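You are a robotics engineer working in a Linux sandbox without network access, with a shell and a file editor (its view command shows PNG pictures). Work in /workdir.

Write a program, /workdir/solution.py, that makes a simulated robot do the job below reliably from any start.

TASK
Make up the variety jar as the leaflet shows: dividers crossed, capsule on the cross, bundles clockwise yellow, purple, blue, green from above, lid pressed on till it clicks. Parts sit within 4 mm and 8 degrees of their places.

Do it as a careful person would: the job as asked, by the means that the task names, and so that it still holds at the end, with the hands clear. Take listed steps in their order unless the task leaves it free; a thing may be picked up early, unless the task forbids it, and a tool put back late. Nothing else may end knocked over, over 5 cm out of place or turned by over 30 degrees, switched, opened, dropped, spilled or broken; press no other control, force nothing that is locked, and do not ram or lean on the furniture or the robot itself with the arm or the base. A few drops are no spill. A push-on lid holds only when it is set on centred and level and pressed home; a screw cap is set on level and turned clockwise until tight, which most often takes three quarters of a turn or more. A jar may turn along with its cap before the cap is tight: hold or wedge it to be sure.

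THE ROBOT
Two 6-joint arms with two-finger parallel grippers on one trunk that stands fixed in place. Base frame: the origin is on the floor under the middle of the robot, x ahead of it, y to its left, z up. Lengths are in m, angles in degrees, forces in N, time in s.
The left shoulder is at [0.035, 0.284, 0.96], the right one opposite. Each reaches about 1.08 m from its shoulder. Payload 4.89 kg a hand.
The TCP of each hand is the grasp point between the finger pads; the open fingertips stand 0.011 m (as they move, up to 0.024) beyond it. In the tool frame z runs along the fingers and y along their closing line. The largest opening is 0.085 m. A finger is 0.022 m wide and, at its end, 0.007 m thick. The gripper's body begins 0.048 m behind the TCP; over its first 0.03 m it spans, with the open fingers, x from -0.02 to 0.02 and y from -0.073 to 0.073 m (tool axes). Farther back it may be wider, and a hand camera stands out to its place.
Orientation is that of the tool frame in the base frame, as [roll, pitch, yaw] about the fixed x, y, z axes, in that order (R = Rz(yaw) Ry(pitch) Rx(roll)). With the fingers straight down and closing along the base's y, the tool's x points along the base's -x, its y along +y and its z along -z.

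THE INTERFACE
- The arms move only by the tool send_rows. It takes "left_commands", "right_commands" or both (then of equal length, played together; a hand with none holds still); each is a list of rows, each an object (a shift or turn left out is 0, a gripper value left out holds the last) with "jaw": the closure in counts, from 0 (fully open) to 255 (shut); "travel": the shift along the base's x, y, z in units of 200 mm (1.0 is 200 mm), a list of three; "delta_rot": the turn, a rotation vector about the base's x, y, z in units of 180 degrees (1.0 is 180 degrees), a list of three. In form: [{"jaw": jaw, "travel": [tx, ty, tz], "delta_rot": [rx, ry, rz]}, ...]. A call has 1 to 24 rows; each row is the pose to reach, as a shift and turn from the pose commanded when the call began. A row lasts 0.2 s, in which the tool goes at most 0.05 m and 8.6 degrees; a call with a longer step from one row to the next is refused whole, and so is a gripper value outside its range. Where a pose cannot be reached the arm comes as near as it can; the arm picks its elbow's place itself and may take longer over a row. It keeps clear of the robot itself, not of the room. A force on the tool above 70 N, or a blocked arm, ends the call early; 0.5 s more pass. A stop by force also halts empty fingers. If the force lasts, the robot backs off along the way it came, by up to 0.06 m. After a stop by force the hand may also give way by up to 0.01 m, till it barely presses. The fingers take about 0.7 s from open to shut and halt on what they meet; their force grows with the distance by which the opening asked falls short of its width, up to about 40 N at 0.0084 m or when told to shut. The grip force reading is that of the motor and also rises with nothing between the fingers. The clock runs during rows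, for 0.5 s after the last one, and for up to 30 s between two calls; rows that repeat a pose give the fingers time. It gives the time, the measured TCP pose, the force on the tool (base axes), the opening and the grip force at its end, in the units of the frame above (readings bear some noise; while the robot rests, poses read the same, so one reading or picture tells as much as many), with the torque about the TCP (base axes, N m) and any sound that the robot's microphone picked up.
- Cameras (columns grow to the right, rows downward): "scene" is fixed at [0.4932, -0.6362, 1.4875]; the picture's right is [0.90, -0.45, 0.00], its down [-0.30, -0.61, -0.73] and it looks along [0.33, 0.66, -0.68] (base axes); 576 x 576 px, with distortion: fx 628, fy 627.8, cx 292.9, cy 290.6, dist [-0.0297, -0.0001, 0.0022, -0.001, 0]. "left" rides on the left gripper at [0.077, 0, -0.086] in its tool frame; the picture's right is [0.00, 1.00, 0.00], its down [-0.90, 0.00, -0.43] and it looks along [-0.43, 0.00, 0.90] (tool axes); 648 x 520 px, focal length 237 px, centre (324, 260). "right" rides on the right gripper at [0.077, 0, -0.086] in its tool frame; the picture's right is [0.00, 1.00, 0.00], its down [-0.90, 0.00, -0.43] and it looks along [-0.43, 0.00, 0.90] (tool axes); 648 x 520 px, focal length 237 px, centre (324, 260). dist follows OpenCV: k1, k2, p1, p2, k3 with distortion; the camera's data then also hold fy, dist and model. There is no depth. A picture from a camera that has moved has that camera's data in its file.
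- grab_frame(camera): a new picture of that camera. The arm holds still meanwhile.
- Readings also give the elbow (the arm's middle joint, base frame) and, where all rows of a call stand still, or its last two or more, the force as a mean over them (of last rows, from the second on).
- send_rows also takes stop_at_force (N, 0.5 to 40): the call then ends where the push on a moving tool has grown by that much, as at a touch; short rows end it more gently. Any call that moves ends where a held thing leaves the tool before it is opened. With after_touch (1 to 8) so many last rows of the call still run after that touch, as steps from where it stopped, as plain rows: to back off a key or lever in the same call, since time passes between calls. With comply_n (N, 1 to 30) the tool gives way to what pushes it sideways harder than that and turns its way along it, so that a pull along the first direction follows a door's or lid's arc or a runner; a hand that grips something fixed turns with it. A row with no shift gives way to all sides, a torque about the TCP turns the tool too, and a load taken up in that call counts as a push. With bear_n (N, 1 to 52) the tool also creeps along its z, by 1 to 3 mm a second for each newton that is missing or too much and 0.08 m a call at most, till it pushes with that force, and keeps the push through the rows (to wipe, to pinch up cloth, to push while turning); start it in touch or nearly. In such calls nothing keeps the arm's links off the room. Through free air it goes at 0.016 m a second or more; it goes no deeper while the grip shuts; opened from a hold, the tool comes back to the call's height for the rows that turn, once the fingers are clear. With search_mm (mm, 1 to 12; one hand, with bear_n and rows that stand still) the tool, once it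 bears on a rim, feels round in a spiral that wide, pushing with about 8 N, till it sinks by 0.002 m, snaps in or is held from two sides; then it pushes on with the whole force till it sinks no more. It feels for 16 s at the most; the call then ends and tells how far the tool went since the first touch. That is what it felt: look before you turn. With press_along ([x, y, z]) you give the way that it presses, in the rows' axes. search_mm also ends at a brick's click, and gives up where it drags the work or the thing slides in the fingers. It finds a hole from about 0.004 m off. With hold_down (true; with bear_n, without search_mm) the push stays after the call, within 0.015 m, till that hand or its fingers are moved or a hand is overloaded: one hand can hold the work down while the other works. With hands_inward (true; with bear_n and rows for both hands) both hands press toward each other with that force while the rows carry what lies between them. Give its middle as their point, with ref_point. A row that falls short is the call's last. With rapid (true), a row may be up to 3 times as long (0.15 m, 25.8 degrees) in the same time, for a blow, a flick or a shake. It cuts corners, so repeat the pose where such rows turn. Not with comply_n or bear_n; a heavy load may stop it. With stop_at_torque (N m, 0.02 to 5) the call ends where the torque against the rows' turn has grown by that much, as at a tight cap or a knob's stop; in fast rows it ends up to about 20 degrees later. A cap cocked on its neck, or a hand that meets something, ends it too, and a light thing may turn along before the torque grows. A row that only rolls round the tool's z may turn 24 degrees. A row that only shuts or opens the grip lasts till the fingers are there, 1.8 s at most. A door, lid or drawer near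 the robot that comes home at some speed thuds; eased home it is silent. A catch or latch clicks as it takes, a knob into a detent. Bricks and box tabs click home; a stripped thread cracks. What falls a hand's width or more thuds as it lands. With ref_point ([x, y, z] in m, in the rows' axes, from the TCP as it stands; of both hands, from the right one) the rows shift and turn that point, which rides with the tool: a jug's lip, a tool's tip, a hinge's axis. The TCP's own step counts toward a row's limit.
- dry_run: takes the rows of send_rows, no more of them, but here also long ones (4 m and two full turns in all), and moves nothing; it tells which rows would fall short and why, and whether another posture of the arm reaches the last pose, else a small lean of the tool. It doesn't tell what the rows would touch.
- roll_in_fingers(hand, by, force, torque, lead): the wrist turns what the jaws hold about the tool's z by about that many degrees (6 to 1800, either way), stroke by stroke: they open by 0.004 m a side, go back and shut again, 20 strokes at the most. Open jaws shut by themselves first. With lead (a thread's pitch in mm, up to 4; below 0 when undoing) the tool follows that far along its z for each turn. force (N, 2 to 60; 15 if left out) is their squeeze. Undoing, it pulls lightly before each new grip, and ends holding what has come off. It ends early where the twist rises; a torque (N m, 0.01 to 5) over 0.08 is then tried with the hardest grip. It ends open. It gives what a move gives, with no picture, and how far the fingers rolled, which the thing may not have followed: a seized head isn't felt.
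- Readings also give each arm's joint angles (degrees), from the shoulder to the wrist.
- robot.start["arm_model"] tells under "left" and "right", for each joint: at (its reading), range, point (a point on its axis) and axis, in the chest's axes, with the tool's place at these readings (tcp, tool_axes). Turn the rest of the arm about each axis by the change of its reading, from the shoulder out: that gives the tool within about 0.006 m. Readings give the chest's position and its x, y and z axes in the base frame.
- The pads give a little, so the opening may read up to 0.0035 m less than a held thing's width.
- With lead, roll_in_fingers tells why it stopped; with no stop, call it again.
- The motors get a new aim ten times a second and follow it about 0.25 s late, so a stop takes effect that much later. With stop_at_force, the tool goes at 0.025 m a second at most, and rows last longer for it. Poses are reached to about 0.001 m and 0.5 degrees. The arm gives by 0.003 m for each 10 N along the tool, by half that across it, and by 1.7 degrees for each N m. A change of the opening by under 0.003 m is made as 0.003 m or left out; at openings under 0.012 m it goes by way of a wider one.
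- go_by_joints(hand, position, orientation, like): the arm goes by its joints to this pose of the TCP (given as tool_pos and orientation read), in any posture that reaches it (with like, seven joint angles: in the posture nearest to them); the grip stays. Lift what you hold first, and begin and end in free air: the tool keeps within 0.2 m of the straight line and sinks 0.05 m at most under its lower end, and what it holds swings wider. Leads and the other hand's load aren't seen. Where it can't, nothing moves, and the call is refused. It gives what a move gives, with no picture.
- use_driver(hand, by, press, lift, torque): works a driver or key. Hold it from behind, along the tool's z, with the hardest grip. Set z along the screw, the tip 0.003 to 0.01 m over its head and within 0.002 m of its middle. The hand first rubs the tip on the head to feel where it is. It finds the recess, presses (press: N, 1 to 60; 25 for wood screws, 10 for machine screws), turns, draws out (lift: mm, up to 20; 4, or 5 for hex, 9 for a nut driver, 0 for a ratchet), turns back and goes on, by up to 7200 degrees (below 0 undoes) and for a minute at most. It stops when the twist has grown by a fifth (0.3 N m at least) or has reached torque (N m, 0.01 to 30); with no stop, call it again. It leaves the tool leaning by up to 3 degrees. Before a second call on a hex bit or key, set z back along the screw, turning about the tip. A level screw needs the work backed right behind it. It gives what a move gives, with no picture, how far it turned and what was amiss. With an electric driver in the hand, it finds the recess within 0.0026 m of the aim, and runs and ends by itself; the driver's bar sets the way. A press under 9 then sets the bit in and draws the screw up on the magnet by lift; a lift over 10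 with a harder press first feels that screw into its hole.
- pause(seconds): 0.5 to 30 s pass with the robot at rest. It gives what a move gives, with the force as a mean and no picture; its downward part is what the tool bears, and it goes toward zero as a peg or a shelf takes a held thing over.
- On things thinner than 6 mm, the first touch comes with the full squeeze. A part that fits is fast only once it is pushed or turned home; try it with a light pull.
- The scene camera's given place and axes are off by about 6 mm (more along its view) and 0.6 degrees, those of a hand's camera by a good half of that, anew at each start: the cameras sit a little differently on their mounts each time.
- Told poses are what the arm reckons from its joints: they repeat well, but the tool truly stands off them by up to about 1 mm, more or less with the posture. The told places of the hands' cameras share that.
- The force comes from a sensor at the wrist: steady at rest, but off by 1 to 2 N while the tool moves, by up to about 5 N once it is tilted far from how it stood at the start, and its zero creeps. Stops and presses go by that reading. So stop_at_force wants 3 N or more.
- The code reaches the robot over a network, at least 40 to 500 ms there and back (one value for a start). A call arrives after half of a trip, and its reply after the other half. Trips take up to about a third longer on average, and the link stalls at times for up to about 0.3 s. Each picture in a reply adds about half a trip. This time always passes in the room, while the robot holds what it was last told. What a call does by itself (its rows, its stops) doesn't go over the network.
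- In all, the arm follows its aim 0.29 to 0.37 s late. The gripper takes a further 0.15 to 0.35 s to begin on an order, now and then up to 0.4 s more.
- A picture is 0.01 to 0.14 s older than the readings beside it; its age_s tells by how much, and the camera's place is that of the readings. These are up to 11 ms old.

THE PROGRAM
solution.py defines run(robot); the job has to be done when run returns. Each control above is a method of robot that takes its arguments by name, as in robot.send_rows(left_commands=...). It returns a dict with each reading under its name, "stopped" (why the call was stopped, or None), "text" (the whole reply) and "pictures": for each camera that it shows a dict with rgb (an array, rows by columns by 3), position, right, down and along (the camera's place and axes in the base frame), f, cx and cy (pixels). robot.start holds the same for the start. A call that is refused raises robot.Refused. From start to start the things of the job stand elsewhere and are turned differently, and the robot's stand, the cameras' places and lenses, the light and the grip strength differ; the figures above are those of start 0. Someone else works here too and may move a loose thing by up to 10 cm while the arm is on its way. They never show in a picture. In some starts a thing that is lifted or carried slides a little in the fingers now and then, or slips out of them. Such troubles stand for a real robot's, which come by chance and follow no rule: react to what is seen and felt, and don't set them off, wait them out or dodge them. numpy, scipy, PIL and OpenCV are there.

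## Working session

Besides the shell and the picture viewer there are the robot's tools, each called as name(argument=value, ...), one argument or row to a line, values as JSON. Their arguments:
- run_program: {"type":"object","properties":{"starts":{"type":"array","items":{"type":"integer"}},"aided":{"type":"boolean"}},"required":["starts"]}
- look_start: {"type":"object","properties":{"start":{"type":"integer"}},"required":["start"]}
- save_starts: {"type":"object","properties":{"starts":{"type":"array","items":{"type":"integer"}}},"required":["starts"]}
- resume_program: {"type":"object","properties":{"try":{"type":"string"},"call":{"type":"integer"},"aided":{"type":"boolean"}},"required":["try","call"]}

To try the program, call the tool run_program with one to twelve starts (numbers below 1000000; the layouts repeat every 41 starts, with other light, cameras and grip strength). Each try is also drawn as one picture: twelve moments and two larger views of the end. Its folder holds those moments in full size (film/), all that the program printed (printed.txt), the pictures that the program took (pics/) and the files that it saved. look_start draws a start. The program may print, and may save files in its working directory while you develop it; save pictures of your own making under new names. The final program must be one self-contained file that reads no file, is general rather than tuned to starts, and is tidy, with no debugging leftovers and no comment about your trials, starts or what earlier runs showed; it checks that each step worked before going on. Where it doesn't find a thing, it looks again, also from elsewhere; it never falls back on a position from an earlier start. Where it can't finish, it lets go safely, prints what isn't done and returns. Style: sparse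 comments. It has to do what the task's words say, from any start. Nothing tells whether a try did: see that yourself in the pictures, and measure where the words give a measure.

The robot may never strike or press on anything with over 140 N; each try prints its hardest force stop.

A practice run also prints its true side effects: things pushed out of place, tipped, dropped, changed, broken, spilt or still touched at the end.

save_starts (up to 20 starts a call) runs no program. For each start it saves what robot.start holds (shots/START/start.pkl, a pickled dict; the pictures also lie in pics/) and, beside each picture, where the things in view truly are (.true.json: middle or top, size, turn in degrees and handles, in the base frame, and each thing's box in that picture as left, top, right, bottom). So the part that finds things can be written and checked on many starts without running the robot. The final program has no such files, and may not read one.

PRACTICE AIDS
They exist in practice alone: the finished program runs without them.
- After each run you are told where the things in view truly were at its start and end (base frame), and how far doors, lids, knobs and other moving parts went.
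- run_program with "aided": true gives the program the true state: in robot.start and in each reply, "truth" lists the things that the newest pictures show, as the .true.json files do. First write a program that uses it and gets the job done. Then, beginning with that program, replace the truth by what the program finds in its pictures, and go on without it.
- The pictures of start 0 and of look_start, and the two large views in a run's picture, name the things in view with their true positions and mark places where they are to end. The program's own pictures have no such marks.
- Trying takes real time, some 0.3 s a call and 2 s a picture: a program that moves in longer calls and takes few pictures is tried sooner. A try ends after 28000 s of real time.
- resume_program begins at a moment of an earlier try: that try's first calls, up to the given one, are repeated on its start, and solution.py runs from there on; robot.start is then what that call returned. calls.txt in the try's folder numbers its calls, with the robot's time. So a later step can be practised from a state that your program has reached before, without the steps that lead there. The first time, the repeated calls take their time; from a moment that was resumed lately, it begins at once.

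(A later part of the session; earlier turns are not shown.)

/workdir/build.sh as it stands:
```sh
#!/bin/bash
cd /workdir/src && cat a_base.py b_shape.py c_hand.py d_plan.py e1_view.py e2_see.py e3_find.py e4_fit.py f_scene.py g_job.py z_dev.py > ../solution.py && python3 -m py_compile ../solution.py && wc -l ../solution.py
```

```bash
cd /workdir && ./build.sh && wc -l solution.py src/*.py && cat src/a_base.py src/b_shape.py src/c_hand.py
```

```text
1270 ../solution.py
  1270 solution.py
    82 src/a_base.py
    60 src/b_shape.py
   137 src/c_hand.py
    54 src/d_plan.py
    91 src/e1_view.py
    56 src/e2_see.py
    57 src/e3_find.py
   181 src/e4_fit.py
   275 src/f_job_aided.py
   198 src/f_scene.py
   342 src/g_job.py
    22 src/x_exp.py
    12 src/z_dev.py
  2837 total
"""Makes up the variety jar: crossed dividers, capsule, four bundles and the lid."""
import itertools
from dataclasses import dataclass, replace
from functools import cached_property, partial

import cv2
import numpy as np
from scipy.ndimage import map_coordinates, maximum_filter1d
from scipy.optimize import least_squares
from scipy.spatial.transform import Rotation

UP = np.array([0.0, 0.0, 1.0])

# Heights above the floor and sizes of the parts, in m.
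TABLE = 0.740
JAR_FLOOR, JAR_RIM, JAR_INNER, JAR_OUTER = 0.750, 0.888, 0.0525, 0.0545
HOLDER_TOP, HOLDER_RADIUS = 0.770, 0.0745
CARD, CARD_TOP, STAND_TOP = 0.101, 0.849, 0.770
CROSS_TOP = JAR_FLOOR + CARD
CAPSULE_RADIUS, CAPSULE_HEIGHT, CAPSULE_SLOT = 0.009, 0.024, 0.009
BUNDLE_RADIUS, BUNDLE_HEIGHT, BUNDLE_TOP = 0.019, 0.110, 0.854
LID_RADIUS, LID_HEIGHT, KNOB_RADIUS = 0.0555, 0.034, 0.0128
LID_SEAT = 0.877
FIRST, SECOND = "slot-up divider", "slot-down divider"
QUARTERS = {"purple": (1, 1), "blue": (1, -1), "green": (-1, -1), "yellow": (-1, 1)}

FULL_GAP = 0.0852
CRUISE = 0.96
UPPER_ARM, FOREARM = 0.425, 0.392
CAMERA = np.array([0.077, 0.0, -0.086])


class Trouble(Exception):
    """A step could not be done."""


class OutOfReach(Trouble):
    """No grasp will do."""


def unit(degrees):
    return np.array([np.cos(np.radians(degrees)), np.sin(np.radians(degrees))])


def bearing(vector):
    return np.degrees(np.arctan2(vector[1], vector[0]))


def wrap(degrees, period=360.0):
    return (degrees + period / 2) % period - period / 2


def point(xy, z):
    return np.array([xy[0], xy[1], z], float)


def turn(axis, degrees):
    (cos, sin), matrix = unit(degrees), np.eye(3)
    i, j = {"x": (1, 2), "y": (2, 0), "z": (0, 1)}[axis]
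    matrix[[i, i, j, j], [i, j, i, j]] = cos, -sin, sin, cos
    return matrix


def angle_between(axes, others):
    return np.degrees(Rotation.from_matrix(axes @ others.T).magnitude())


def attitude(heading, lean=0.0):
    """Fingers down, tipped by `lean` toward `heading` and closing across it."""
    return turn("z", heading) @ turn("y", 180 - lean)


def heading_of(axes):
    _, _, z, w = Rotation.from_matrix(axes @ turn("y", 180)).as_quat()
    return wrap(2 * bearing([w, z]))


def tip_length(gap):
    """How far the fingertips stand beyond the TCP."""
    return np.sqrt(0.0575 ** 2 - (gap / 2 - 0.0057) ** 2) - 0.033


def box_points(xs, ys, zs, spacing=0.007):
    ticks = [np.linspace(a, b, 2 + int(abs(b - a) / spacing)) for a, b in (xs, ys, zs)]
    grid = np.stack(np.meshgrid(*ticks, indexing="ij"), -1)
    skin = np.ones(grid.shape[:3], bool)
    skin[1:-1, 1:-1, 1:-1] = False
    return grid[skin]


def gripper_points(gap):
    """Points on the outside of the gripper and its camera, in the tool frame."""
    tip, face = tip_length(gap), gap / 2
    knuckle = 0.062 + 0.011 * gap / FULL_GAP
    depths = [tip, tip - 0.007, tip - 0.008, tip - 0.047, tip - 0.056, -0.060, -0.078]
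    across = [face + 0.007, face + 0.007, face + 0.013, face + 0.031, face + 0.036, knuckle, knuckle]
    along = [0.011, 0.011, 0.0135, 0.0135, 0.0135, 0.018, 0.020]
    parts = []
    for z in np.arange(tip, -0.079, -0.004):
        x, y = (np.interp(-z, np.negative(depths), v) for v in (along, across))
        parts.append(box_points((-x, x), (-y, y), (z, z), 0.012))
    ring = np.array([unit(a) for a in range(0, 360, 15)])
    parts += [np.c_[0.043 * ring, np.full(len(ring), z)] for z in np.arange(-0.074, -0.2, -0.012)]
    parts.append(box_points((0.060, 0.098), (-0.017, 0.017), (-0.115, -0.078), 0.012))
    parts.append(box_points((-0.062, -0.04), (-0.018, 0.018), (-0.125, -0.084), 0.012))
    return np.unique(np.vstack(parts), axis=0)


def finger_corners(gap):
    """The corners of each fingertip and of the links behind it, in the tool frame."""
    tip, face = tip_length(gap), gap / 2
    for side in (-1, 1):
        pad = [(x, side * (face + y), tip + z) for x in (-0.011, 0.011) for y, z in
               ((0, 0), (0.007, 0), (0.014, -0.008), (0, -0.038), (0.026, -0.038))]
        link = [(x, side * (face + y), tip + z) for x in (-0.016, 0.016) for y, z in
                ((0, -0.036), (0.03, -0.036), (0.04, -0.06), (-0.012, -0.07))]
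        yield from (np.array(pad), np.array(link))


def cylinder(centre, radius, top):
    return lambda p: np.maximum(np.hypot(*(p[:, :2] - centre).T) - radius, p[:, 2] - top)


def block(centre, yaw, half, top):
    axes = np.array([unit(yaw), unit(yaw + 90)]).T
    return lambda p: np.maximum((abs((p[:, :2] - centre) @ axes) - half).max(1), p[:, 2] - top)


def jar_wall(centre):
    return lambda p: np.maximum(JAR_INNER - np.hypot(*(p[:, :2] - centre).T), p[:, 2] - JAR_RIM)


def board(start, end, slope=29.0, top=1.01):
    """The leaflet, leaning away from the robot behind its lower edge."""
    length = np.linalg.norm(end - start)
    along = (end - start) / length
    front = np.array([-along[1], along[0]]) * np.sign(along[1])
    normal = point(front * np.cos(np.radians(slope)), np.sin(np.radians(slope)))
    return lambda p: np.max([(p - point(start, TABLE)) @ normal, p[:, 2] - top,
                             abs((p[:, :2] - start) @ along - length / 2) - length / 2], 0)


class Hand:
    def __init__(self, robot, side):
        self.robot, self.side = robot, side
        self.inward = -1 if side == "left" else 1
        self.base = np.add(robot.start["chest position"], robot.start["arm_model"][side]["point"][0])
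        self.mount, self.table_colour = np.zeros(6), None
        self.held = self.reserve = 0.0
        self.read(robot.start)
        self.aim, self.aim_axes = self.position, self.axes

    def read(self, reply):
        self.position = np.array(reply[self.side + "_tool_pos"])
        self.axes = Rotation.from_euler("xyz", reply[self.side + "_orientation"], degrees=True).as_matrix()
        self.force = np.array(reply[self.side + "_force"])
        self.gap = reply[self.side + "_finger_gap"]
        self.heard = str(reply.get("heard") or "")

    def wrist(self, position, axes):
        """The reach to spare at a pose (below 0 if out of range) and the middles of the wrist's joints."""
        last = position - 0.242 * axes[:, 2]
        offset = (last - self.base)[:2]
        swing = bearing(offset) - self.inward * np.degrees(np.arcsin(min(1, 0.134 / np.hypot(*offset))))
        normal = point(unit(swing + 90), 0)
        link = np.cross(axes[:, 2], normal)
        link /= np.linalg.norm(link)
        middle = last - 0.1 * link
        first = middle - self.inward * 0.134 * normal
        arm = first - self.base
        length = np.linalg.norm(arm)
        bend = np.arccos(min(1, (FOREARM ** 2 + length ** 2 - UPPER_ARM ** 2) / (2 * FOREARM * length)))
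        pitch = np.degrees(np.arccos(arm[2] / length) + bend) + bearing([link[:2] @ unit(swing), link[2]])
        twist = bearing([-link @ axes[:, 0], link @ axes[:, 1]])
        free = pitch < 266 and abs(twist) < 160 and abs(heading_of(axes) - swing) < 170
        return (UPPER_ARM + FOREARM - self.reserve - length if free else -1), np.array([last, middle, first])

    def spare(self, position, axes):
        return self.wrist(position, axes)[0]

    def clearance(self, position, axes, shape, obstacles):
        points, joints = position + shape @ axes.T, self.wrist(position, axes)[1]
        return min(min(solid(points).min(), solid(joints).min() - 0.06) for solid in obstacles)

    def follow(self, poses, gap=None, **options):
        """Runs through the poses; False if a touch ended the move."""
        jaw = {} if gap is None else {"jaw": int(round(np.clip(255 * (1 - gap / FULL_GAP), 0, 255)))}
        for first in range(0, len(poses), 20):
            chunk = poses[first:first + 20]
            rows = [{"travel": ((p - self.aim) / 0.2).tolist(),
                     "delta_rot": (Rotation.from_matrix(r @ self.aim_axes.T).as_rotvec() / np.pi).tolist(), **jaw}
                    for p, r in chunk]
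            try:
                reply = self.robot.send_rows(**{self.side + "_commands": rows}, **options)
            except self.robot.Refused as refusal:
                raise Trouble(f"a move was refused: {refusal}") from refusal
            self.read(reply)
            LOG(self, reply, chunk[-1], options)  # dev
            self.aim, self.aim_axes = chunk[-1]
            miss, twist = np.linalg.norm(self.position - self.aim), angle_between(self.axes, self.aim_axes)
            if reply["stopped"] or miss > (0.008 if options else 0.003):
                self.aim = self.position
            elif not options:
                self.aim = self.aim + (self.position - self.aim) / 4
            if twist > (0.8 if reply["stopped"] else 1.5):
                self.aim_axes = self.axes
            if self.gap < self.held / 2 or "left the tool" in str(reply["stopped"]):
                self.held = 0.0
                raise Trouble("it slipped out of the fingers")
            if reply["stopped"]:
                if not options:
                    raise Trouble("the arm was stopped: " + reply["stopped"])
                return False
            if miss > 0.008 or twist > 4:
                self.reserve += 0.004
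                raise Trouble("the arm fell short")
        return True

    def path(self, *goals, step=0.04):
        """Poses along straight legs; the heading turns without passing the wrist's stop."""
        poses, (p0, r0) = [], (self.aim, self.aim_axes)
        for p1, r1 in goals:
            swing = heading_of(r1) - heading_of(r0)
            rest = Rotation.from_matrix(turn("z", -swing) @ r1 @ r0.T).as_rotvec()
            angle = np.hypot(swing, np.degrees(np.linalg.norm(rest)))
            count = max(1, int(np.ceil(max(np.linalg.norm(p1 - p0) / step, angle / 7.5))))
            poses += [(p0 + (p1 - p0) * t, turn("z", swing * t) @ Rotation.from_rotvec(rest * t).as_matrix() @ r0)
                      for t in np.arange(1, count + 1) / count]
            p0, r0 = p1, r1
        return poses

    def move(self, position, axes=None, step=0.04, gap=None, **options):
        axes = self.aim_axes if axes is None else axes
        return self.follow(self.path((np.asarray(position, float), axes), step=step), gap, **options)

    def shift(self, vector, **options):
        return self.move(self.aim + vector, **options)

    def open(self, gap):
        self.held = 0.0
        self.follow([(self.aim, self.aim_axes)], gap)

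    def grip(self, width):
        """Shuts the fingers; True if they hold something of about that width."""
        self.follow([(self.aim, self.aim_axes)], 0.0)
        if 0.94 * width - 0.0009 < self.gap < 1.4 * width + 0.0005:
            self.held = width
        return self.held > 0

    def within_reach(self, position, axes, spare=0.012):
        """The position, drawn toward the arm's base as far as need be."""
        inward = point(unit(bearing(self.base - position)), 0)
        options = (position + drawn * inward for drawn in np.arange(0, 0.2, 0.003))
        return next((option for option in options if self.spare(option, axes) > spare), position)

    def travel(self, position, axes, level=CRUISE, gap=None):
        """Rises to `level`, crosses over and comes gently down to the pose."""
        descends = position[2] < level - 0.002
        above = self.within_reach(point(position, level), axes) if descends else position
        rise = [(self.within_reach(point(self.aim, level), self.aim_axes), self.aim_axes)]
        poses = self.path(*(rise if self.aim[2] < level - 0.002 else ()), (above, axes), step=0.035)
        self.follow([(self.within_reach(p, r, 0.004), r) for p, r in poses[:-1]] + poses[-1:], gap)
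        if descends:
            self.approach(position, axes, 8)

    def approach(self, position, axes, force):
        if not self.move(position, axes, step=0.02, stop_at_force=force):
            raise Trouble("something is in the way")

    def lower(self, z, force=4.0):
        """Goes down to the height, or till it touches; True if it got there freely."""
        rest = self.force[2]
        arrived = self.move(point(self.aim, z), step=0.02, stop_at_force=force)
        return arrived and self.force[2] - rest < 0.75 * force

    def park(self):
        self.travel(np.array([0.45, -0.48 * self.inward, 1.1]), attitude(0), level=1.02, gap=FULL_GAP)
```

```bash
cd /workdir && cat src/g_job.py src/z_dev.py
```

```text
def spiral(radius, step, bias=(0.0, 0.0)):
    """Offsets within the radius, the nearest to `bias` first."""
    count = round(radius / step)
    cells = grid((-count, count + 1), (-count, count + 1), 1).reshape(-1, 2) * step
    cells = cells[np.hypot(*cells.T) < 1.01 * radius]
    return cells[np.argsort(np.hypot(*(cells - bias).T) * cells.any(1), kind="stable")]


class Job(Scene):
    def __init__(self, robot):
        super().__init__(robot)
        self.origin, self.clicked = None, False

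    def take(self, name, plan, opening, lift=0.06):
        """Grips the part by the plan's grasp; gives the grasp, the part's top and a picture of it in the fingers."""
        hand = plan(self.hands).hand
        self.inspect(hand)
        self.locate(name, hand)
        grasp = plan([hand])
        for rise in (lift, grasp.depth + 0.012):
            pose = grasp.pose(self.tops[name] + rise * UP, grasp.heading)
            if rise == lift:
                hand.travel(*pose, gap=opening)
            else:
                hand.approach(*pose, 5)
            if not self.unmoved(name, self.snap(hand, "pre_" + name)):
                raise Trouble("it has moved")
        top = self.tops[name]
        self.origin = grasp.pose(top, grasp.heading)
        if not (hand.move(*self.origin, step=0.02, stop_at_force=6) and hand.grip(grasp.width)):
            hand.open(opening)
            raise Trouble("the fingers missed it")
        view = self.snap(hand, "grip_" + name)
        self.forget(name)
        hand.shift(lift * UP, step=0.02)
        return grasp, top, view

    def withdraw(self, hand):
        hand.move(hand.within_reach(point(hand.aim, max(0.945, hand.aim[2] + 0.02)), hand.aim_axes), step=0.015)

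    def let_go(self, hand):
        """Sets a held part back where it came from, and lifts the hand clear."""
        if hand.held:
            position, axes = self.origin
            hand.travel(position + 0.03 * UP, axes, level=1.02)
            hand.lower(position[2] - 0.002, 3)
            hand.open(hand.held + 0.016)
        self.withdraw(hand)

    def take_card(self, name, settings):
        def plan(hands):
            grasps = [Grasp(hand, 0, lean, offset, depth, 0.002) for hand in hands for lean in range(-10, 36, 5)
                      for offset in (-0.008, 0, 0.008, 0.016, 0.024) for depth in (0.015, 0.024)]
            headings = [wrap(self.card_yaws[name]), wrap(self.card_yaws[name] + 180)]
            return best_grasp(grasps, self.tops[name], headings, 0.03, 0.045, self.obstacles(name), settings)
        return self.take(name, plan, 0.03, 0.045)[0]

    def enter(self, hand, pose, along):
        """Brings a divider through the jar's mouth; gives the shift along its width that this took."""
        position, axes = pose(JAR_RIM + 0.025)
        hand.travel(position, axes, level=position[2])
        self.snap(hand, "over")  # dev
        for shift in np.outer([0, 0.002, -0.002, 0.004, -0.004, 0.007, -0.007], along):
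            hand.move(position + shift, axes)
            if hand.follow([(p + shift, r) for p, r in map(pose, (JAR_RIM, JAR_RIM - 0.015))], stop_at_force=3):
                return shift
            hand.shift(0.005 * UP)
        raise Trouble("it does not pass the rim")

    def first_divider(self):
        """It goes in leaning toward the robot, so that it settles that way."""
        def pose(grasp, heading, foot):
            sunk = (JAR_RIM - foot) / (JAR_RIM - JAR_FLOOR)
            tilt = turn("y", -10 + 7 * sunk)
            return grasp.pose(point(self.jar + [0.007 * sunk, 0], foot) + CARD * tilt @ UP, heading, tilt)

        def settings(grasp):
            for heading in (-90, 90):
                yield heading, [pose(grasp, heading, z) for z in (JAR_FLOOR + 0.001, 0.8, 0.85, JAR_RIM + 0.025)], \
                    [jar_wall(self.jar)]

        grasp = self.take_card(FIRST, settings)
        hand, heading = grasp.hand, grasp.goal_heading
        shift = self.enter(hand, lambda foot: pose(grasp, heading, foot), [0, 1, 0])
        poses = [pose(grasp, heading, z) for z in np.linspace(JAR_RIM - 0.025, JAR_FLOOR + 0.001, 9)]
        hand.follow([(p + shift, r) for p, r in poses], stop_at_force=3)
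        if hand.position[2] > poses[-1][0][2] + grasp.depth:
            raise Trouble("it sticks in the jar")
        hand.open(0.013)
        hand.shift(0.03 * UP, step=0.005)
        self.withdraw(hand)
        return hand

    def second_divider(self):
        """Short strokes against the leaning first divider stand that up till the slots mesh."""
        def pose(grasp, foot):
            return grasp.pose(point(self.jar, foot + CARD), 0)

        def lowest(grasp):
            return JAR_FLOOR + grasp.depth + 0.006

        def settings(grasp):
            yield 0, [pose(grasp, z) for z in (lowest(grasp) - 0.003, JAR_RIM + 0.025)], [jar_wall(self.jar)]

        grasp = self.take_card(SECOND, settings)
        hand = grasp.hand
        shift = self.enter(hand, lambda foot: pose(grasp, foot), [1, 0, 0])
        goal, axes = pose(grasp, lowest(grasp))
        goal = goal + shift
        ahead = np.array([0.001, 0, 0]) * (-1 if fit_edge(self.inspect(hand), self.jar)[1][0] > self.jar[0] else 1)
        hand.move(point(goal, pose(grasp, 0.815)[0][2]), step=0.02, stop_at_force=3)
        hand.move(point(goal - 2 * ahead, hand.aim[2]))
        log = []  # dev
        for cycle in range(16):
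            hand.lower(goal[2], 3)
            log.append(round(hand.position[2] - goal[2] + lowest(grasp), 3))  # dev
            if hand.position[2] < goal[2] + 0.004:
                break
            stroke = (1, -1, -3, -3, -1, 1, 3) if cycle else (-1, 1, 3)
            hand.follow([(point(goal + k * ahead, hand.position[2] + 0.0002), axes) for k in stroke])
        else:
            NOTE("mesh", np.array(log))  # dev
            raise Trouble("the slots do not mesh")
        NOTE("mesh", len(log))  # dev
        hand.move(point(goal - 1.5 * ahead, hand.aim[2]))
        hand.open(0.013)
        self.withdraw(hand)
        return hand

    def free_spot(self, near, but):
        cells = lift(grid((0.66, 0.82), (-0.4, 0.4), 0.01).reshape(-1, 2), 0.745)
        room = np.min([solid(cells) for solid in self.obstacles(but)[1:]], 0)
        return cells[np.argmax(room.clip(0, 0.09) - 0.1 * np.hypot(*(cells - near)[:, :2].T)), :2]

    def set_capsule_aside(self):
        """Takes it at a slant out of a cramped place and stands it in the open."""
        spot = point(self.free_spot(self.tops["capsule"], "capsule"), TOPS["capsule"])
        solids = [lambda p, solid=solid: solid(p) + 0.003 for solid in self.obstacles("capsule")]

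        def pose(grasp, heading, rise):
            return replace(grasp, roll=grasp.roll / 2).pose(spot + rise * UP, heading)

        def settings(grasp):
            for heading in range(-150, 151, 30):
                yield heading, [pose(grasp, heading, rise) for rise in (0, 0.16)], solids

        def plan(hands):
            grasps = [Grasp(hand, 0, lean, offset, 0.008, 0.018, roll) for hand in hands for lean in range(-10, 56, 5)
                      for offset in (-0.0075, 0, 0.0075) for roll in (0, 15, -15, 29, -29)]
            return best_grasp(grasps, self.tops["capsule"], range(-175, 180, 5), 0.03, 0.06, solids, settings)

        grasp = self.take("capsule", plan, 0.03)[0]
        NOTE(grasp.hand.side, grasp.heading, grasp.lean, grasp.roll, grasp.offset, grasp.hand.gap)  # dev
        grasp.hand.travel(*pose(grasp, grasp.goal_heading, 0.015))
        grasp.hand.lower(grasp.hand.aim[2] - 0.022, 3)
        grasp.hand.open(0.034)
        self.withdraw(grasp.hand)
        self.tops["capsule"] = spot

    def capsule(self):
        def settings(grasp):
            for heading in (-45, 0, 45):
                yield heading, [grasp.pose(point(self.jar, z), heading) for z in (0.866, 0.925)], [jar_wall(self.jar)]

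        def plan(hands):
            grasps = [Grasp(hand, 0, lean, 0, 0.012, 0.018) for hand in hands for lean in range(-10, 26, 5)]
            return best_grasp(grasps, self.tops["capsule"], range(-165, 180, 15), 0.036, 0.06,
                              self.obstacles("capsule"), settings)

        try:
            self.locate("capsule", self.nearer(self.tops["capsule"]))
            plan(self.hands)
        except OutOfReach:
            self.set_capsule_aside()
        grasp, top, view = self.take("capsule", plan, 0.032)
        hand = grasp.hand
        cross, yaw = self.needed_cross(hand)
        heading = grasp.goal_heading + wrap(grasp.heading + yaw - slit_yaw(view, top) - grasp.goal_heading, 90)
        resting = point(cross, CROSS_TOP + CAPSULE_HEIGHT)
        hand.travel(*grasp.pose(resting + 0.05 * UP, heading))
        for twist in (0, 4, -4):
            hand.move(*grasp.pose(resting + 0.016 * UP, heading))
            view = self.snap(hand, "near_capsule")
            sights = {slide: fit_disc(view, resting + (0.016 - slide) * UP, 0.001)
                      for slide in np.arange(-0.004, 0.0111, 0.001)}
            slide = max(sights, key=lambda slide: sights[slide][0])
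            heading += wrap(yaw - slit_yaw(view, point(sights[slide][1], resting[2] + 0.016 - slide)), 90)
            for offset in spiral(0.0025, 0.0011):
                position, axes = grasp.pose(resting + point(offset, slide), heading + twist)
                hand.move(position + 0.0025 * UP, axes)
                hand.lower(position[2] - CAPSULE_SLOT - 0.002, 4)
                if hand.position[2] < position[2] - 0.006:
                    NOTE("peck", twist, offset * 1000, "slide %.0f sunk %.1f" % (slide * 1000, (position[2] - hand.position[2]) * 1000))  # dev
                    hand.open(0.028)
                    self.withdraw(hand)
                    return hand
                hand.shift(0.0025 * UP)
        raise Trouble("it does not slip onto the cross")

    def needed_cross(self, hand):
        cross = self.cross(hand)
        if cross is None:
            raise Trouble("the dividers are not crossed")
        return cross

    def quarter(self, colour, hand):
        """The spot in a bundle's quarter that is as far from the dividers as from the wall."""
        cross, yaw = self.needed_cross(hand)
        outward = turn("z", yaw)[:2, :2] @ QUARTERS[colour]
        reach = JAR_INNER - BUNDLE_RADIUS - (cross - self.jar) @ outward / np.sqrt(2)
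        return cross + outward * (reach + BUNDLE_RADIUS + 0.001) / (1 + np.sqrt(2))

    def bundle(self, colour):
        """The fingers do not fit into the jar beside it, so it slides down the last part of the way."""
        def settings(grasp):
            spot = self.jar + 0.022 * np.array(QUARTERS[colour])
            for heading in range(-90, 91, 15):
                yield heading, [grasp.pose(point(spot, z), heading) for z in (0.915, 1.02)], \
                    [cylinder(self.jar, JAR_OUTER, JAR_RIM)]

        def plan(hands):
            grasps = [Grasp(hand, 0, lean, 0, 0.018, 0.0375) for hand in hands for lean in range(0, 36, 5)]
            return best_grasp(grasps, self.tops[colour], range(-90, 91, 15), 0.06, 0.06, self.obstacles(colour), settings)

        spot = self.quarter(colour, plan(self.hands).hand)
        grasp = self.take(colour, plan, 0.06)[0]
        hand, outward = grasp.hand, np.array(QUARTERS[colour])
        high, axes = grasp.pose(point(spot, JAR_RIM + BUNDLE_HEIGHT + 0.022), grasp.goal_heading)
        low = grasp.pose(point(spot, JAR_RIM + 0.003 + grasp.depth + 0.011 * np.sin(np.radians(grasp.lean))), 0)[0][2]
        hand.travel(high, axes, level=high[2])
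        self.snap(hand, "over")  # dev
        offset = np.zeros(2)
        for depth, bias in ((high[2] - 0.035, -0.001 * outward), (low, 0.001 * outward)):
            for step in offset + spiral(0.0045, 0.0015, bias):
                hand.move(point(high[:2] + step, hand.aim[2]))
                if hand.lower(depth, 3):
                    if step.any(): NOTE("bundle search", round(depth, 3), step * 1000)  # dev
                    offset = step
                    break
                hand.shift(0.003 * UP)
            else:
                raise Trouble("it does not go into its quarter")
        hand.open(0.048)
        self.withdraw(hand)
        return hand

    def lid(self):
        seat = LID_SEAT + LID_HEIGHT

        def settings(grasp):
            for heading in range(-90, 91, 15):
                yield heading, [grasp.pose(point(self.jar, z), heading) for z in (seat, 0.95)], \
                    [cylinder(self.jar, JAR_OUTER, JAR_RIM)]

        def plan(hands):
            grasps = [Grasp(hand, 0, lean, 0, 0.018, 0.0253) for hand in hands for lean in range(0, 26, 5)]
            return best_grasp(grasps, self.tops["lid"], range(-90, 91, 15), 0.05, 0.06, self.obstacles("lid"), settings)

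        grasp = self.take("lid", plan, 0.05)[0]
        hand = grasp.hand
        position, axes = grasp.pose(point(self.jar, seat), grasp.goal_heading)
        hand.travel(position + 0.038 * UP, axes)
        self.snap(hand, "over")  # dev
        for offset in spiral(0.003, 0.0015):
            hand.move(point(position[:2] + offset, hand.aim[2]))
            for force in (3, 12, 22):
                hand.lower(position[2] - 0.025, force)
                if force == 3: NOTE("%.1f" % ((hand.position - position)[2] * 1000))  # dev
                if "snap" in hand.heard:
                    NOTE("lid", offset * 1000, force, "%.1f" % ((hand.position - position)[2] * 1000))  # dev
                    self.clicked = True
                    hand.open(0.045)
                    self.withdraw(hand)
                    return hand
            NOTE("lid no", offset * 1000, "%.1f" % ((hand.position - position)[2] * 1000), hand.force)  # dev
            hand.shift(0.02 * UP)
        raise Trouble("it does not click home")

    def in_place(self, name, hand):
        """Whether the part shows in its place in the jar."""
        if name == "lid":
            view = self.look(hand, point(self.jar, 1.08), tag="inside")
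            top, miss = fit_upright(view, "warm", LID_OUTLINE, point(self.jar, LID_SEAT + LID_HEIGHT), 0.01)
            return self.clicked and miss < 2 and np.linalg.norm(top[:2] - self.jar) < 0.005
        view = self.inspect(hand)
        if name == FIRST:
            score, middle, yaw = fit_edge(view, self.jar)
            return score > 0.18 and abs(yaw - 90) < 7
        cross = self.cross(hand)
        if cross is None:
            return False
        if name == SECOND:
            return abs(cross[1]) < 7
        if name == "capsule":
            return fit_disc(view, point(cross[0], CROSS_TOP + CAPSULE_HEIGHT - CAPSULE_SLOT), 0.002)[0] > 0.15
        score, middle = fit_crimps(view, point(self.quarter(name, hand), JAR_FLOOR + BUNDLE_HEIGHT), 0.006)
        return score > 0.2

    def find(self, name):
        for _ in range(3):
            if name in (FIRST, SECOND) and name not in self.tops and "stand" in self.tops:
                self.locate_card(name, self.nearer(self.tops["stand"]))
            if name in self.tops:
                return
            self.survey()
        raise Trouble("it was not found")

    def place(self, name, step):
        for _ in range(6):
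            try:
                self.find(name)
                hand = step()
                self.inside = None
                if not self.in_place(name, hand):
                    raise Trouble("it does not show in its place")
                self.placed.append(name)
                return
            except Trouble as trouble:
                print(f"{name}: {trouble}")
                self.inside = None
                if "not found" in str(trouble): break
                for hand in self.out:
                    self.let_go(hand)
        raise Trouble("gave up")

    def run(self):
        steps = {FIRST: self.first_divider, SECOND: self.second_divider, "capsule": self.capsule,
                 **{colour: partial(self.bundle, colour) for colour in QUARTERS},
                 "lid": self.lid}
        try:
            self.calibrate()
            for name, step in steps.items():
                self.place(name, step)
        except Trouble as trouble:
            print(f"Stopped ({trouble}). Not done:", ", ".join(name for name in steps if name not in self.placed))
        self.use(None)


def run(robot):
    Job(robot).run()


import pickle as _pk
_n = [0]
np.set_printoptions(precision=3, suppress=True)
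def NOTE(*a): print(*a, end="; ")
def LOG(hand, reply, pose, options):
    s = reply["stopped"]
    if s and "changed by as much" not in str(s): print("   !", hand.side, s, hand.position, hand.gap, "t", reply["t"])
    if reply.get("heard") and "snap" not in str(reply["heard"]): print("   heard", reply["heard"], reply["t"])
def SAVE(hand, o, tag):
    _n[0] += 1
    pic = dict(o["pictures"][hand.side]); pic["png"] = cv2.imencode(".png", pic.pop("rgb"))[1]
    _pk.dump(dict(pic=pic, p=hand.position, R=hand.axes, gap=hand.gap, side=hand.side, mount=hand.mount, tc=hand.table_colour, truth=o.get("truth")), open(f"{_n[0]:03d}_{hand.side}_{tag.replace(' divider', '')}.pkl", "wb"))
```

```bash
cd /workdir && cat src/d_plan.py src/e1_view.py src/e2_see.py src/e3_find.py
```

```text
@dataclass
class Grasp:
    """A way to take a part by its top and to set it into the jar."""
    hand: Hand
    heading: float
    lean: float
    offset: float
    depth: float
    width: float
    roll: float = 0.0
    goal_heading: float = 0.0

    @property
    def soundness(self):
        return self.depth / 0.012 - abs(self.lean) / 30 - abs(self.roll) / 8 - abs(self.offset) / 0.03

    def pose(self, top, heading, tilt=np.eye(3)):
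        """The tool's pose when the middle of the held part's top is at `top`."""
        axes = tilt @ attitude(heading, self.lean) @ turn("x", self.roll)
        inside = tilt @ point(self.offset * unit(heading), -self.depth)
        reach = tip_length(self.width) - self.depth * abs(np.sin(np.radians(self.roll)))
        return top + inside - reach * axes[:, 2], axes


def merit(hand, poses, shape, obstacles):
    """Rates poses, the first of them the lowest, by reach and clearance: 4 at best, -inf if they will not do."""
    spare = min(hand.spare(*pose) for pose in poses)
    clear = hand.clearance(*poses[0], shape, obstacles) if spare > 0.006 else 0
    return min(spare, 0.025) / 0.025 + 3 * min(clear, 0.014) / 0.014 if clear > 0.003 else -np.inf


def best_grasp(grasps, top, headings, opening, rise, obstacles, settings):
    """Picks the grasp that suits both the taking and the setting down.

    `settings(grasp)` yields a heading at the goal, the poses needed there and the obstacles there.
    """
    wide, narrow = (gripper_points(gap) for gap in (opening, grasps[0].width + 0.012))
    best, best_score = None, -np.inf
    for grasp in sorted(grasps, key=lambda grasp: -grasp.soundness):
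        if grasp.soundness + 8 < best_score:
            break
        takes = [(h, grasp.pose(top, h)) for h in headings]
        taking, heading = max((merit(grasp.hand, [(p, r), (p + rise * UP, r)], wide, obstacles) - abs(h) / 400, h)
                              for h, (p, r) in takes)
        if grasp.soundness + taking + 4 > best_score:
            setting, goal = max((merit(grasp.hand, poses, narrow, solids) - abs(h) / 400, h)
                                for h, poses, solids in settings(grasp))
            if grasp.soundness + taking + setting > best_score:
                best, best_score = replace(grasp, heading=heading, goal_heading=goal), grasp.soundness + taking + setting
    if best is None:
        raise OutOfReach("no grasp reaches it")
    return best


# Hue, its tolerance and the range of saturation, in log colour ratios about the paper's white.
TINTS = {"yellow": (-80, 13, 0.5, 9), "green": (-135, 30, 0.28, 9), "blue": (149, 30, 0.3, 9),
         "purple": (58, 28, 0.25, 9), "orange": (-47, 12, 0.65, 9), "pink": (-2, 22, 0.15, 0.6),
         "lid": (-22, 14, 0.42, 9), "wood": (-58, 12, 0.27, 0.7),
         "warm": (-42, 22, 0.3, 9), "white": (0, 360, -1, 0.085)}
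WHITE_FROM_TABLE = np.array([-0.08, 0.13])


def ramp(value, width):
    return np.clip(0.5 + value / width, 0, 1)


def lift(xy, z):
    return np.concatenate([xy, np.broadcast_to(z, xy.shape[:-1])[..., None]], -1)


def grid(xs, ys, step):
    return np.stack(np.meshgrid(np.arange(*xs, step), np.arange(*ys, step), indexing="ij"), -1)


def circle(count):
    return unit(np.arange(count) * 360 / count).T


def rings(*profile, count=8):
    return np.vstack([lift(radius * circle(count if radius else 1), z) for radius, z in profile])


class View:
    """A picture from a hand's camera, with that hand's corrections applied."""

    def __init__(self, picture, hand):
        self.hand, self.gap = hand, hand.gap
        self.tool, self.tool_axes = hand.position, hand.axes
        self.rgb = picture["rgb"].astype(np.float32)
        self.told_eye = np.array(picture["position"], float)
        self.told_axes = np.array([picture["right"], picture["down"], picture["along"]], float).T
        self.matrix = np.array([[picture["f"], 0, picture["cx"] - 0.5],
                                [0, picture.get("fy", picture["f"]), picture["cy"] - 0.5], [0, 0, 1]])
        if picture.get("dist") is not None:
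            self.rgb = cv2.undistort(self.rgb, self.matrix, np.array(picture["dist"], float))
        self.masks = {}
        self.set_mount(hand.mount)

    def set_mount(self, mount):
        self.eye = self.told_eye + self.told_axes @ mount[:3]
        self.axes = self.told_axes @ Rotation.from_rotvec(mount[3:]).as_matrix()

    def pixels(self, points):
        local = (np.asarray(points) - self.eye) @ self.axes
        return (local @ self.matrix.T)[..., :2] / np.maximum(local[..., 2:], 1e-3)

    def ground(self, pixels, z):
        flat = (pixels - self.matrix[:2, 2]) / self.matrix.diagonal()[:2]
        rays = lift(flat, 1.0) @ self.axes.T
        return (self.eye + rays * (z - self.eye[2]) / np.minimum(rays[..., 2:], -1e-3))[..., :2]

    def sample(self, image, points):
        pixels = self.pixels(points)
        return map_coordinates(image, [pixels[..., 1], pixels[..., 0]], order=1, cval=np.nan)

    def table_colour(self):
        cells = lift(grid((0.64, 0.95), (-0.5, 0.5), 0.01), TABLE)
        return np.array([np.nanmedian(self.sample(self.rgb[..., k] + self.blind, cells)) for k in range(3)])

    @cached_property
    def blind(self):
        """NaN where the hand's own fingers hide the scene, 0 elsewhere."""
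        hidden = np.zeros(self.rgb.shape[:2], np.uint8)
        for part in finger_corners(self.gap):
            hull = cv2.convexHull(self.pixels(self.tool + part @ self.tool_axes.T).round().astype(np.int32))
            cv2.fillConvexPoly(hidden, hull, 1)
        hidden[410:] = 1
        return np.where(cv2.dilate(hidden, np.ones((9, 9))), np.nan, 0).astype(np.float32)

    @cached_property
    def tone(self):
        """Hue, saturation and brightness against the table's."""
        rgb = (cv2.GaussianBlur(self.rgb, (0, 0), 0.7) + 2) / (self.hand.table_colour + 2)
        a, b = (np.log(rgb[..., k] / rgb[..., 1]) - w for k, w in zip((0, 2), WHITE_FROM_TABLE))
        return bearing([a, b]), np.hypot(a, b), rgb.max(2)

    def mask(self, tint):
        if tint not in self.masks:
            (hue, saturation, light), (middle, spread, low, high) = self.tone, TINTS[tint]
            self.masks[tint] = (ramp(spread - abs(wrap(hue - middle)), 8) * ramp(saturation - low, 0.3 * abs(low))
                                * ramp(high - saturation, 0.4 * high)
                                * ramp(light - (0.75 if tint == "white" else 0.2), 0.1) + self.blind)
        return self.masks[tint]


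RIM_RADIUS = (JAR_INNER + JAR_OUTER) / 2


def rim_ridge(view, centres, rays, radii):
    """How much brighter it is than beside them at these radii round these centres, at the rim's height."""
    width = 0.0013 + 1.3 * (view.eye[2] - JAR_RIM) / view.matrix[0, 0]
    blue = np.log(view.rgb[..., 2] + 8) + view.blind
    inner, middle, outer = (view.sample(blue, lift(centres + rays * (radii + d), JAR_RIM)) for d in (-width, 0, width))
    return np.nan_to_num(middle - (inner + outer) / 2 - abs(inner - outer) / 4)


def trace_rim(view, guess):
    """The pixels along the jar's rim; None if it does not show."""
    rays = circle(72)
    centres = guess + grid((-0.014, 0.014), (-0.014, 0.014), 0.0007).reshape(-1, 1, 2)
    centre = centres[rim_ridge(view, centres, rays, RIM_RADIUS).clip(0, 0.15).sum(1).argmax()]
    radii = RIM_RADIUS + np.linspace(-0.003, 0.003, 61)[:, None, None]
    ridge = rim_ridge(view, centre, rays, radii)
    best = ridge.argmax(0)
    clear = (ridge.max(0) > 0.08) & (best > 0) & (best < 60)
    if clear.sum() < 30:
        return None
    return view.pixels(lift(centre + rays * radii[best, 0], JAR_RIM))[clear]


def rim_misses(view, pixels, centre):
    return np.hypot(*(view.ground(pixels, JAR_RIM) - centre).T) - RIM_RADIUS


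def fit_rim(view, guess):
    pixels = trace_rim(view, guess)
    if pixels is None:
        return None
    start = np.median(view.ground(pixels, JAR_RIM), 0)
    fit = least_squares(lambda c: rim_misses(view, pixels, c) / 0.0003, start, loss="soft_l1", x_scale=0.001)
    return fit.x if (abs(fit.fun) < 2.5).sum() > 30 else None


def calibrate(views, guess):
    """How the camera truly sits on its mount, and the jar's middle, from views of the rim."""
    state, spread = np.r_[np.zeros(6), guess], np.array([0.003] * 3 + [0.006] * 3)

    def misses(x):
        for view in views:
            view.set_mount(x[:6])
        return np.concatenate([rim_misses(view, pixels, x[6:]) / 0.0003 for view, pixels in traces]
                              + [3 * x[:6] / spread])

    for _ in range(2):
        traces = [(view, pixels) for view in views if (pixels := trace_rim(view, state[6:])) is not None]
        if len(traces) < 3:
            return None
        state = least_squares(misses, state, loss="soft_l1", x_scale=0.001).x
    return state[:6], state[6:]


# What each thing looks like standing at the origin: a tint, whether it shows, and the points where.
LOOKS = {
    "jar": [("warm", True, rings((0, JAR_FLOOR), (0.03, JAR_FLOOR))),
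            ("white", True, rings((0.066, HOLDER_TOP), count=12)),
            ("white", False, rings((0.09, TABLE)))],
    "lid": [("lid", True, rings((0.028, 0.746), (0.044, 0.746))),
            ("wood", True, rings((0.006, TABLE + LID_HEIGHT), count=4)),
            ("white", False, rings((0.066, TABLE)))],
    "capsule": [("white", True, rings((0.002, TABLE + CAPSULE_HEIGHT), count=3)),
                ("warm", True, rings((0.0085, TABLE + CAPSULE_HEIGHT - 0.002))),
                ("orange", True, rings((0.008, 0.758), (0.005, 0.752), count=4)),
                ("warm", False, rings((0.022, 0.75)))],
    "stand": [("warm", True, rings((0.012, STAND_TOP), (0.045, STAND_TOP))),
              ("pink", True, rings((0.03, 0.79), (0.04, 0.81), (0.035, 0.83), count=12))],
    **{colour: [(colour, True, rings((0.007, 0.755), (0.007, 0.775), (0.007, 0.795), count=3)),
                (colour, True, rings((0.008, 0.825), (0.008, 0.84), count=4)),
                (colour, False, rings((0.032, 0.84)))] for colour in QUARTERS}}


def likeness(view, name, cells):
    """How much the picture looks as if the thing stood on each cell; NaN where it cannot tell."""
    score = 1.0
    for tint, shows, points in LOOKS[name]:
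        values = view.sample(view.mask(tint), lift(cells, 0.0)[:, None] + points)
        known = np.isfinite(values).mean(1)
        share = np.nan_to_num(values).mean(1) / np.where(known > (0.5 if shows else 0), known, np.nan)
        score = score * (share if shows else 1 - share)
    return score


def around(middle, reach, step):
    return middle + grid((-reach, reach), (-reach, reach), step).reshape(-1, 2)


def vote(views, name, cells):
    """The cell that suits the two best views best, and its score."""
    scores = np.sort([np.nan_to_num(likeness(view, name, cells)) for view in views], 0)[-2:].mean(0)
    return cells[scores.argmax()], scores.max()


def find_leaflet(views):
    """The ends of the leaflet's lower edge; None if it does not show."""
    step, half = 0.004, 0.145
    cells = grid((0.8, 1.25), (-0.55, 0.55), step)
    samples = np.array([view.sample(view.mask("white"), lift(cells, TABLE)) for view in views])
    white = np.nan_to_num(samples).sum(0) / np.isfinite(samples).sum(0).clip(1)
    offsets, best = grid((-40, 41), (-40, 41), 1) * step, (0.4, None)
    for yaw in range(-45, 46, 2):
        behind, along = offsets @ unit(yaw), abs(offsets @ unit(yaw + 90))
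        kernel = np.sign(behind) * (abs(behind) < 0.016) * (along < half)
        score = cv2.filter2D(white, -1, kernel / (kernel > 0).sum(), borderType=cv2.BORDER_REPLICATE)
        if score.max() > best[0]:
            middle = cells.reshape(-1, 2)[score.argmax()]
            best = score.max(), (middle - half * unit(yaw + 90), middle + half * unit(yaw + 90))
    return best[1]
```

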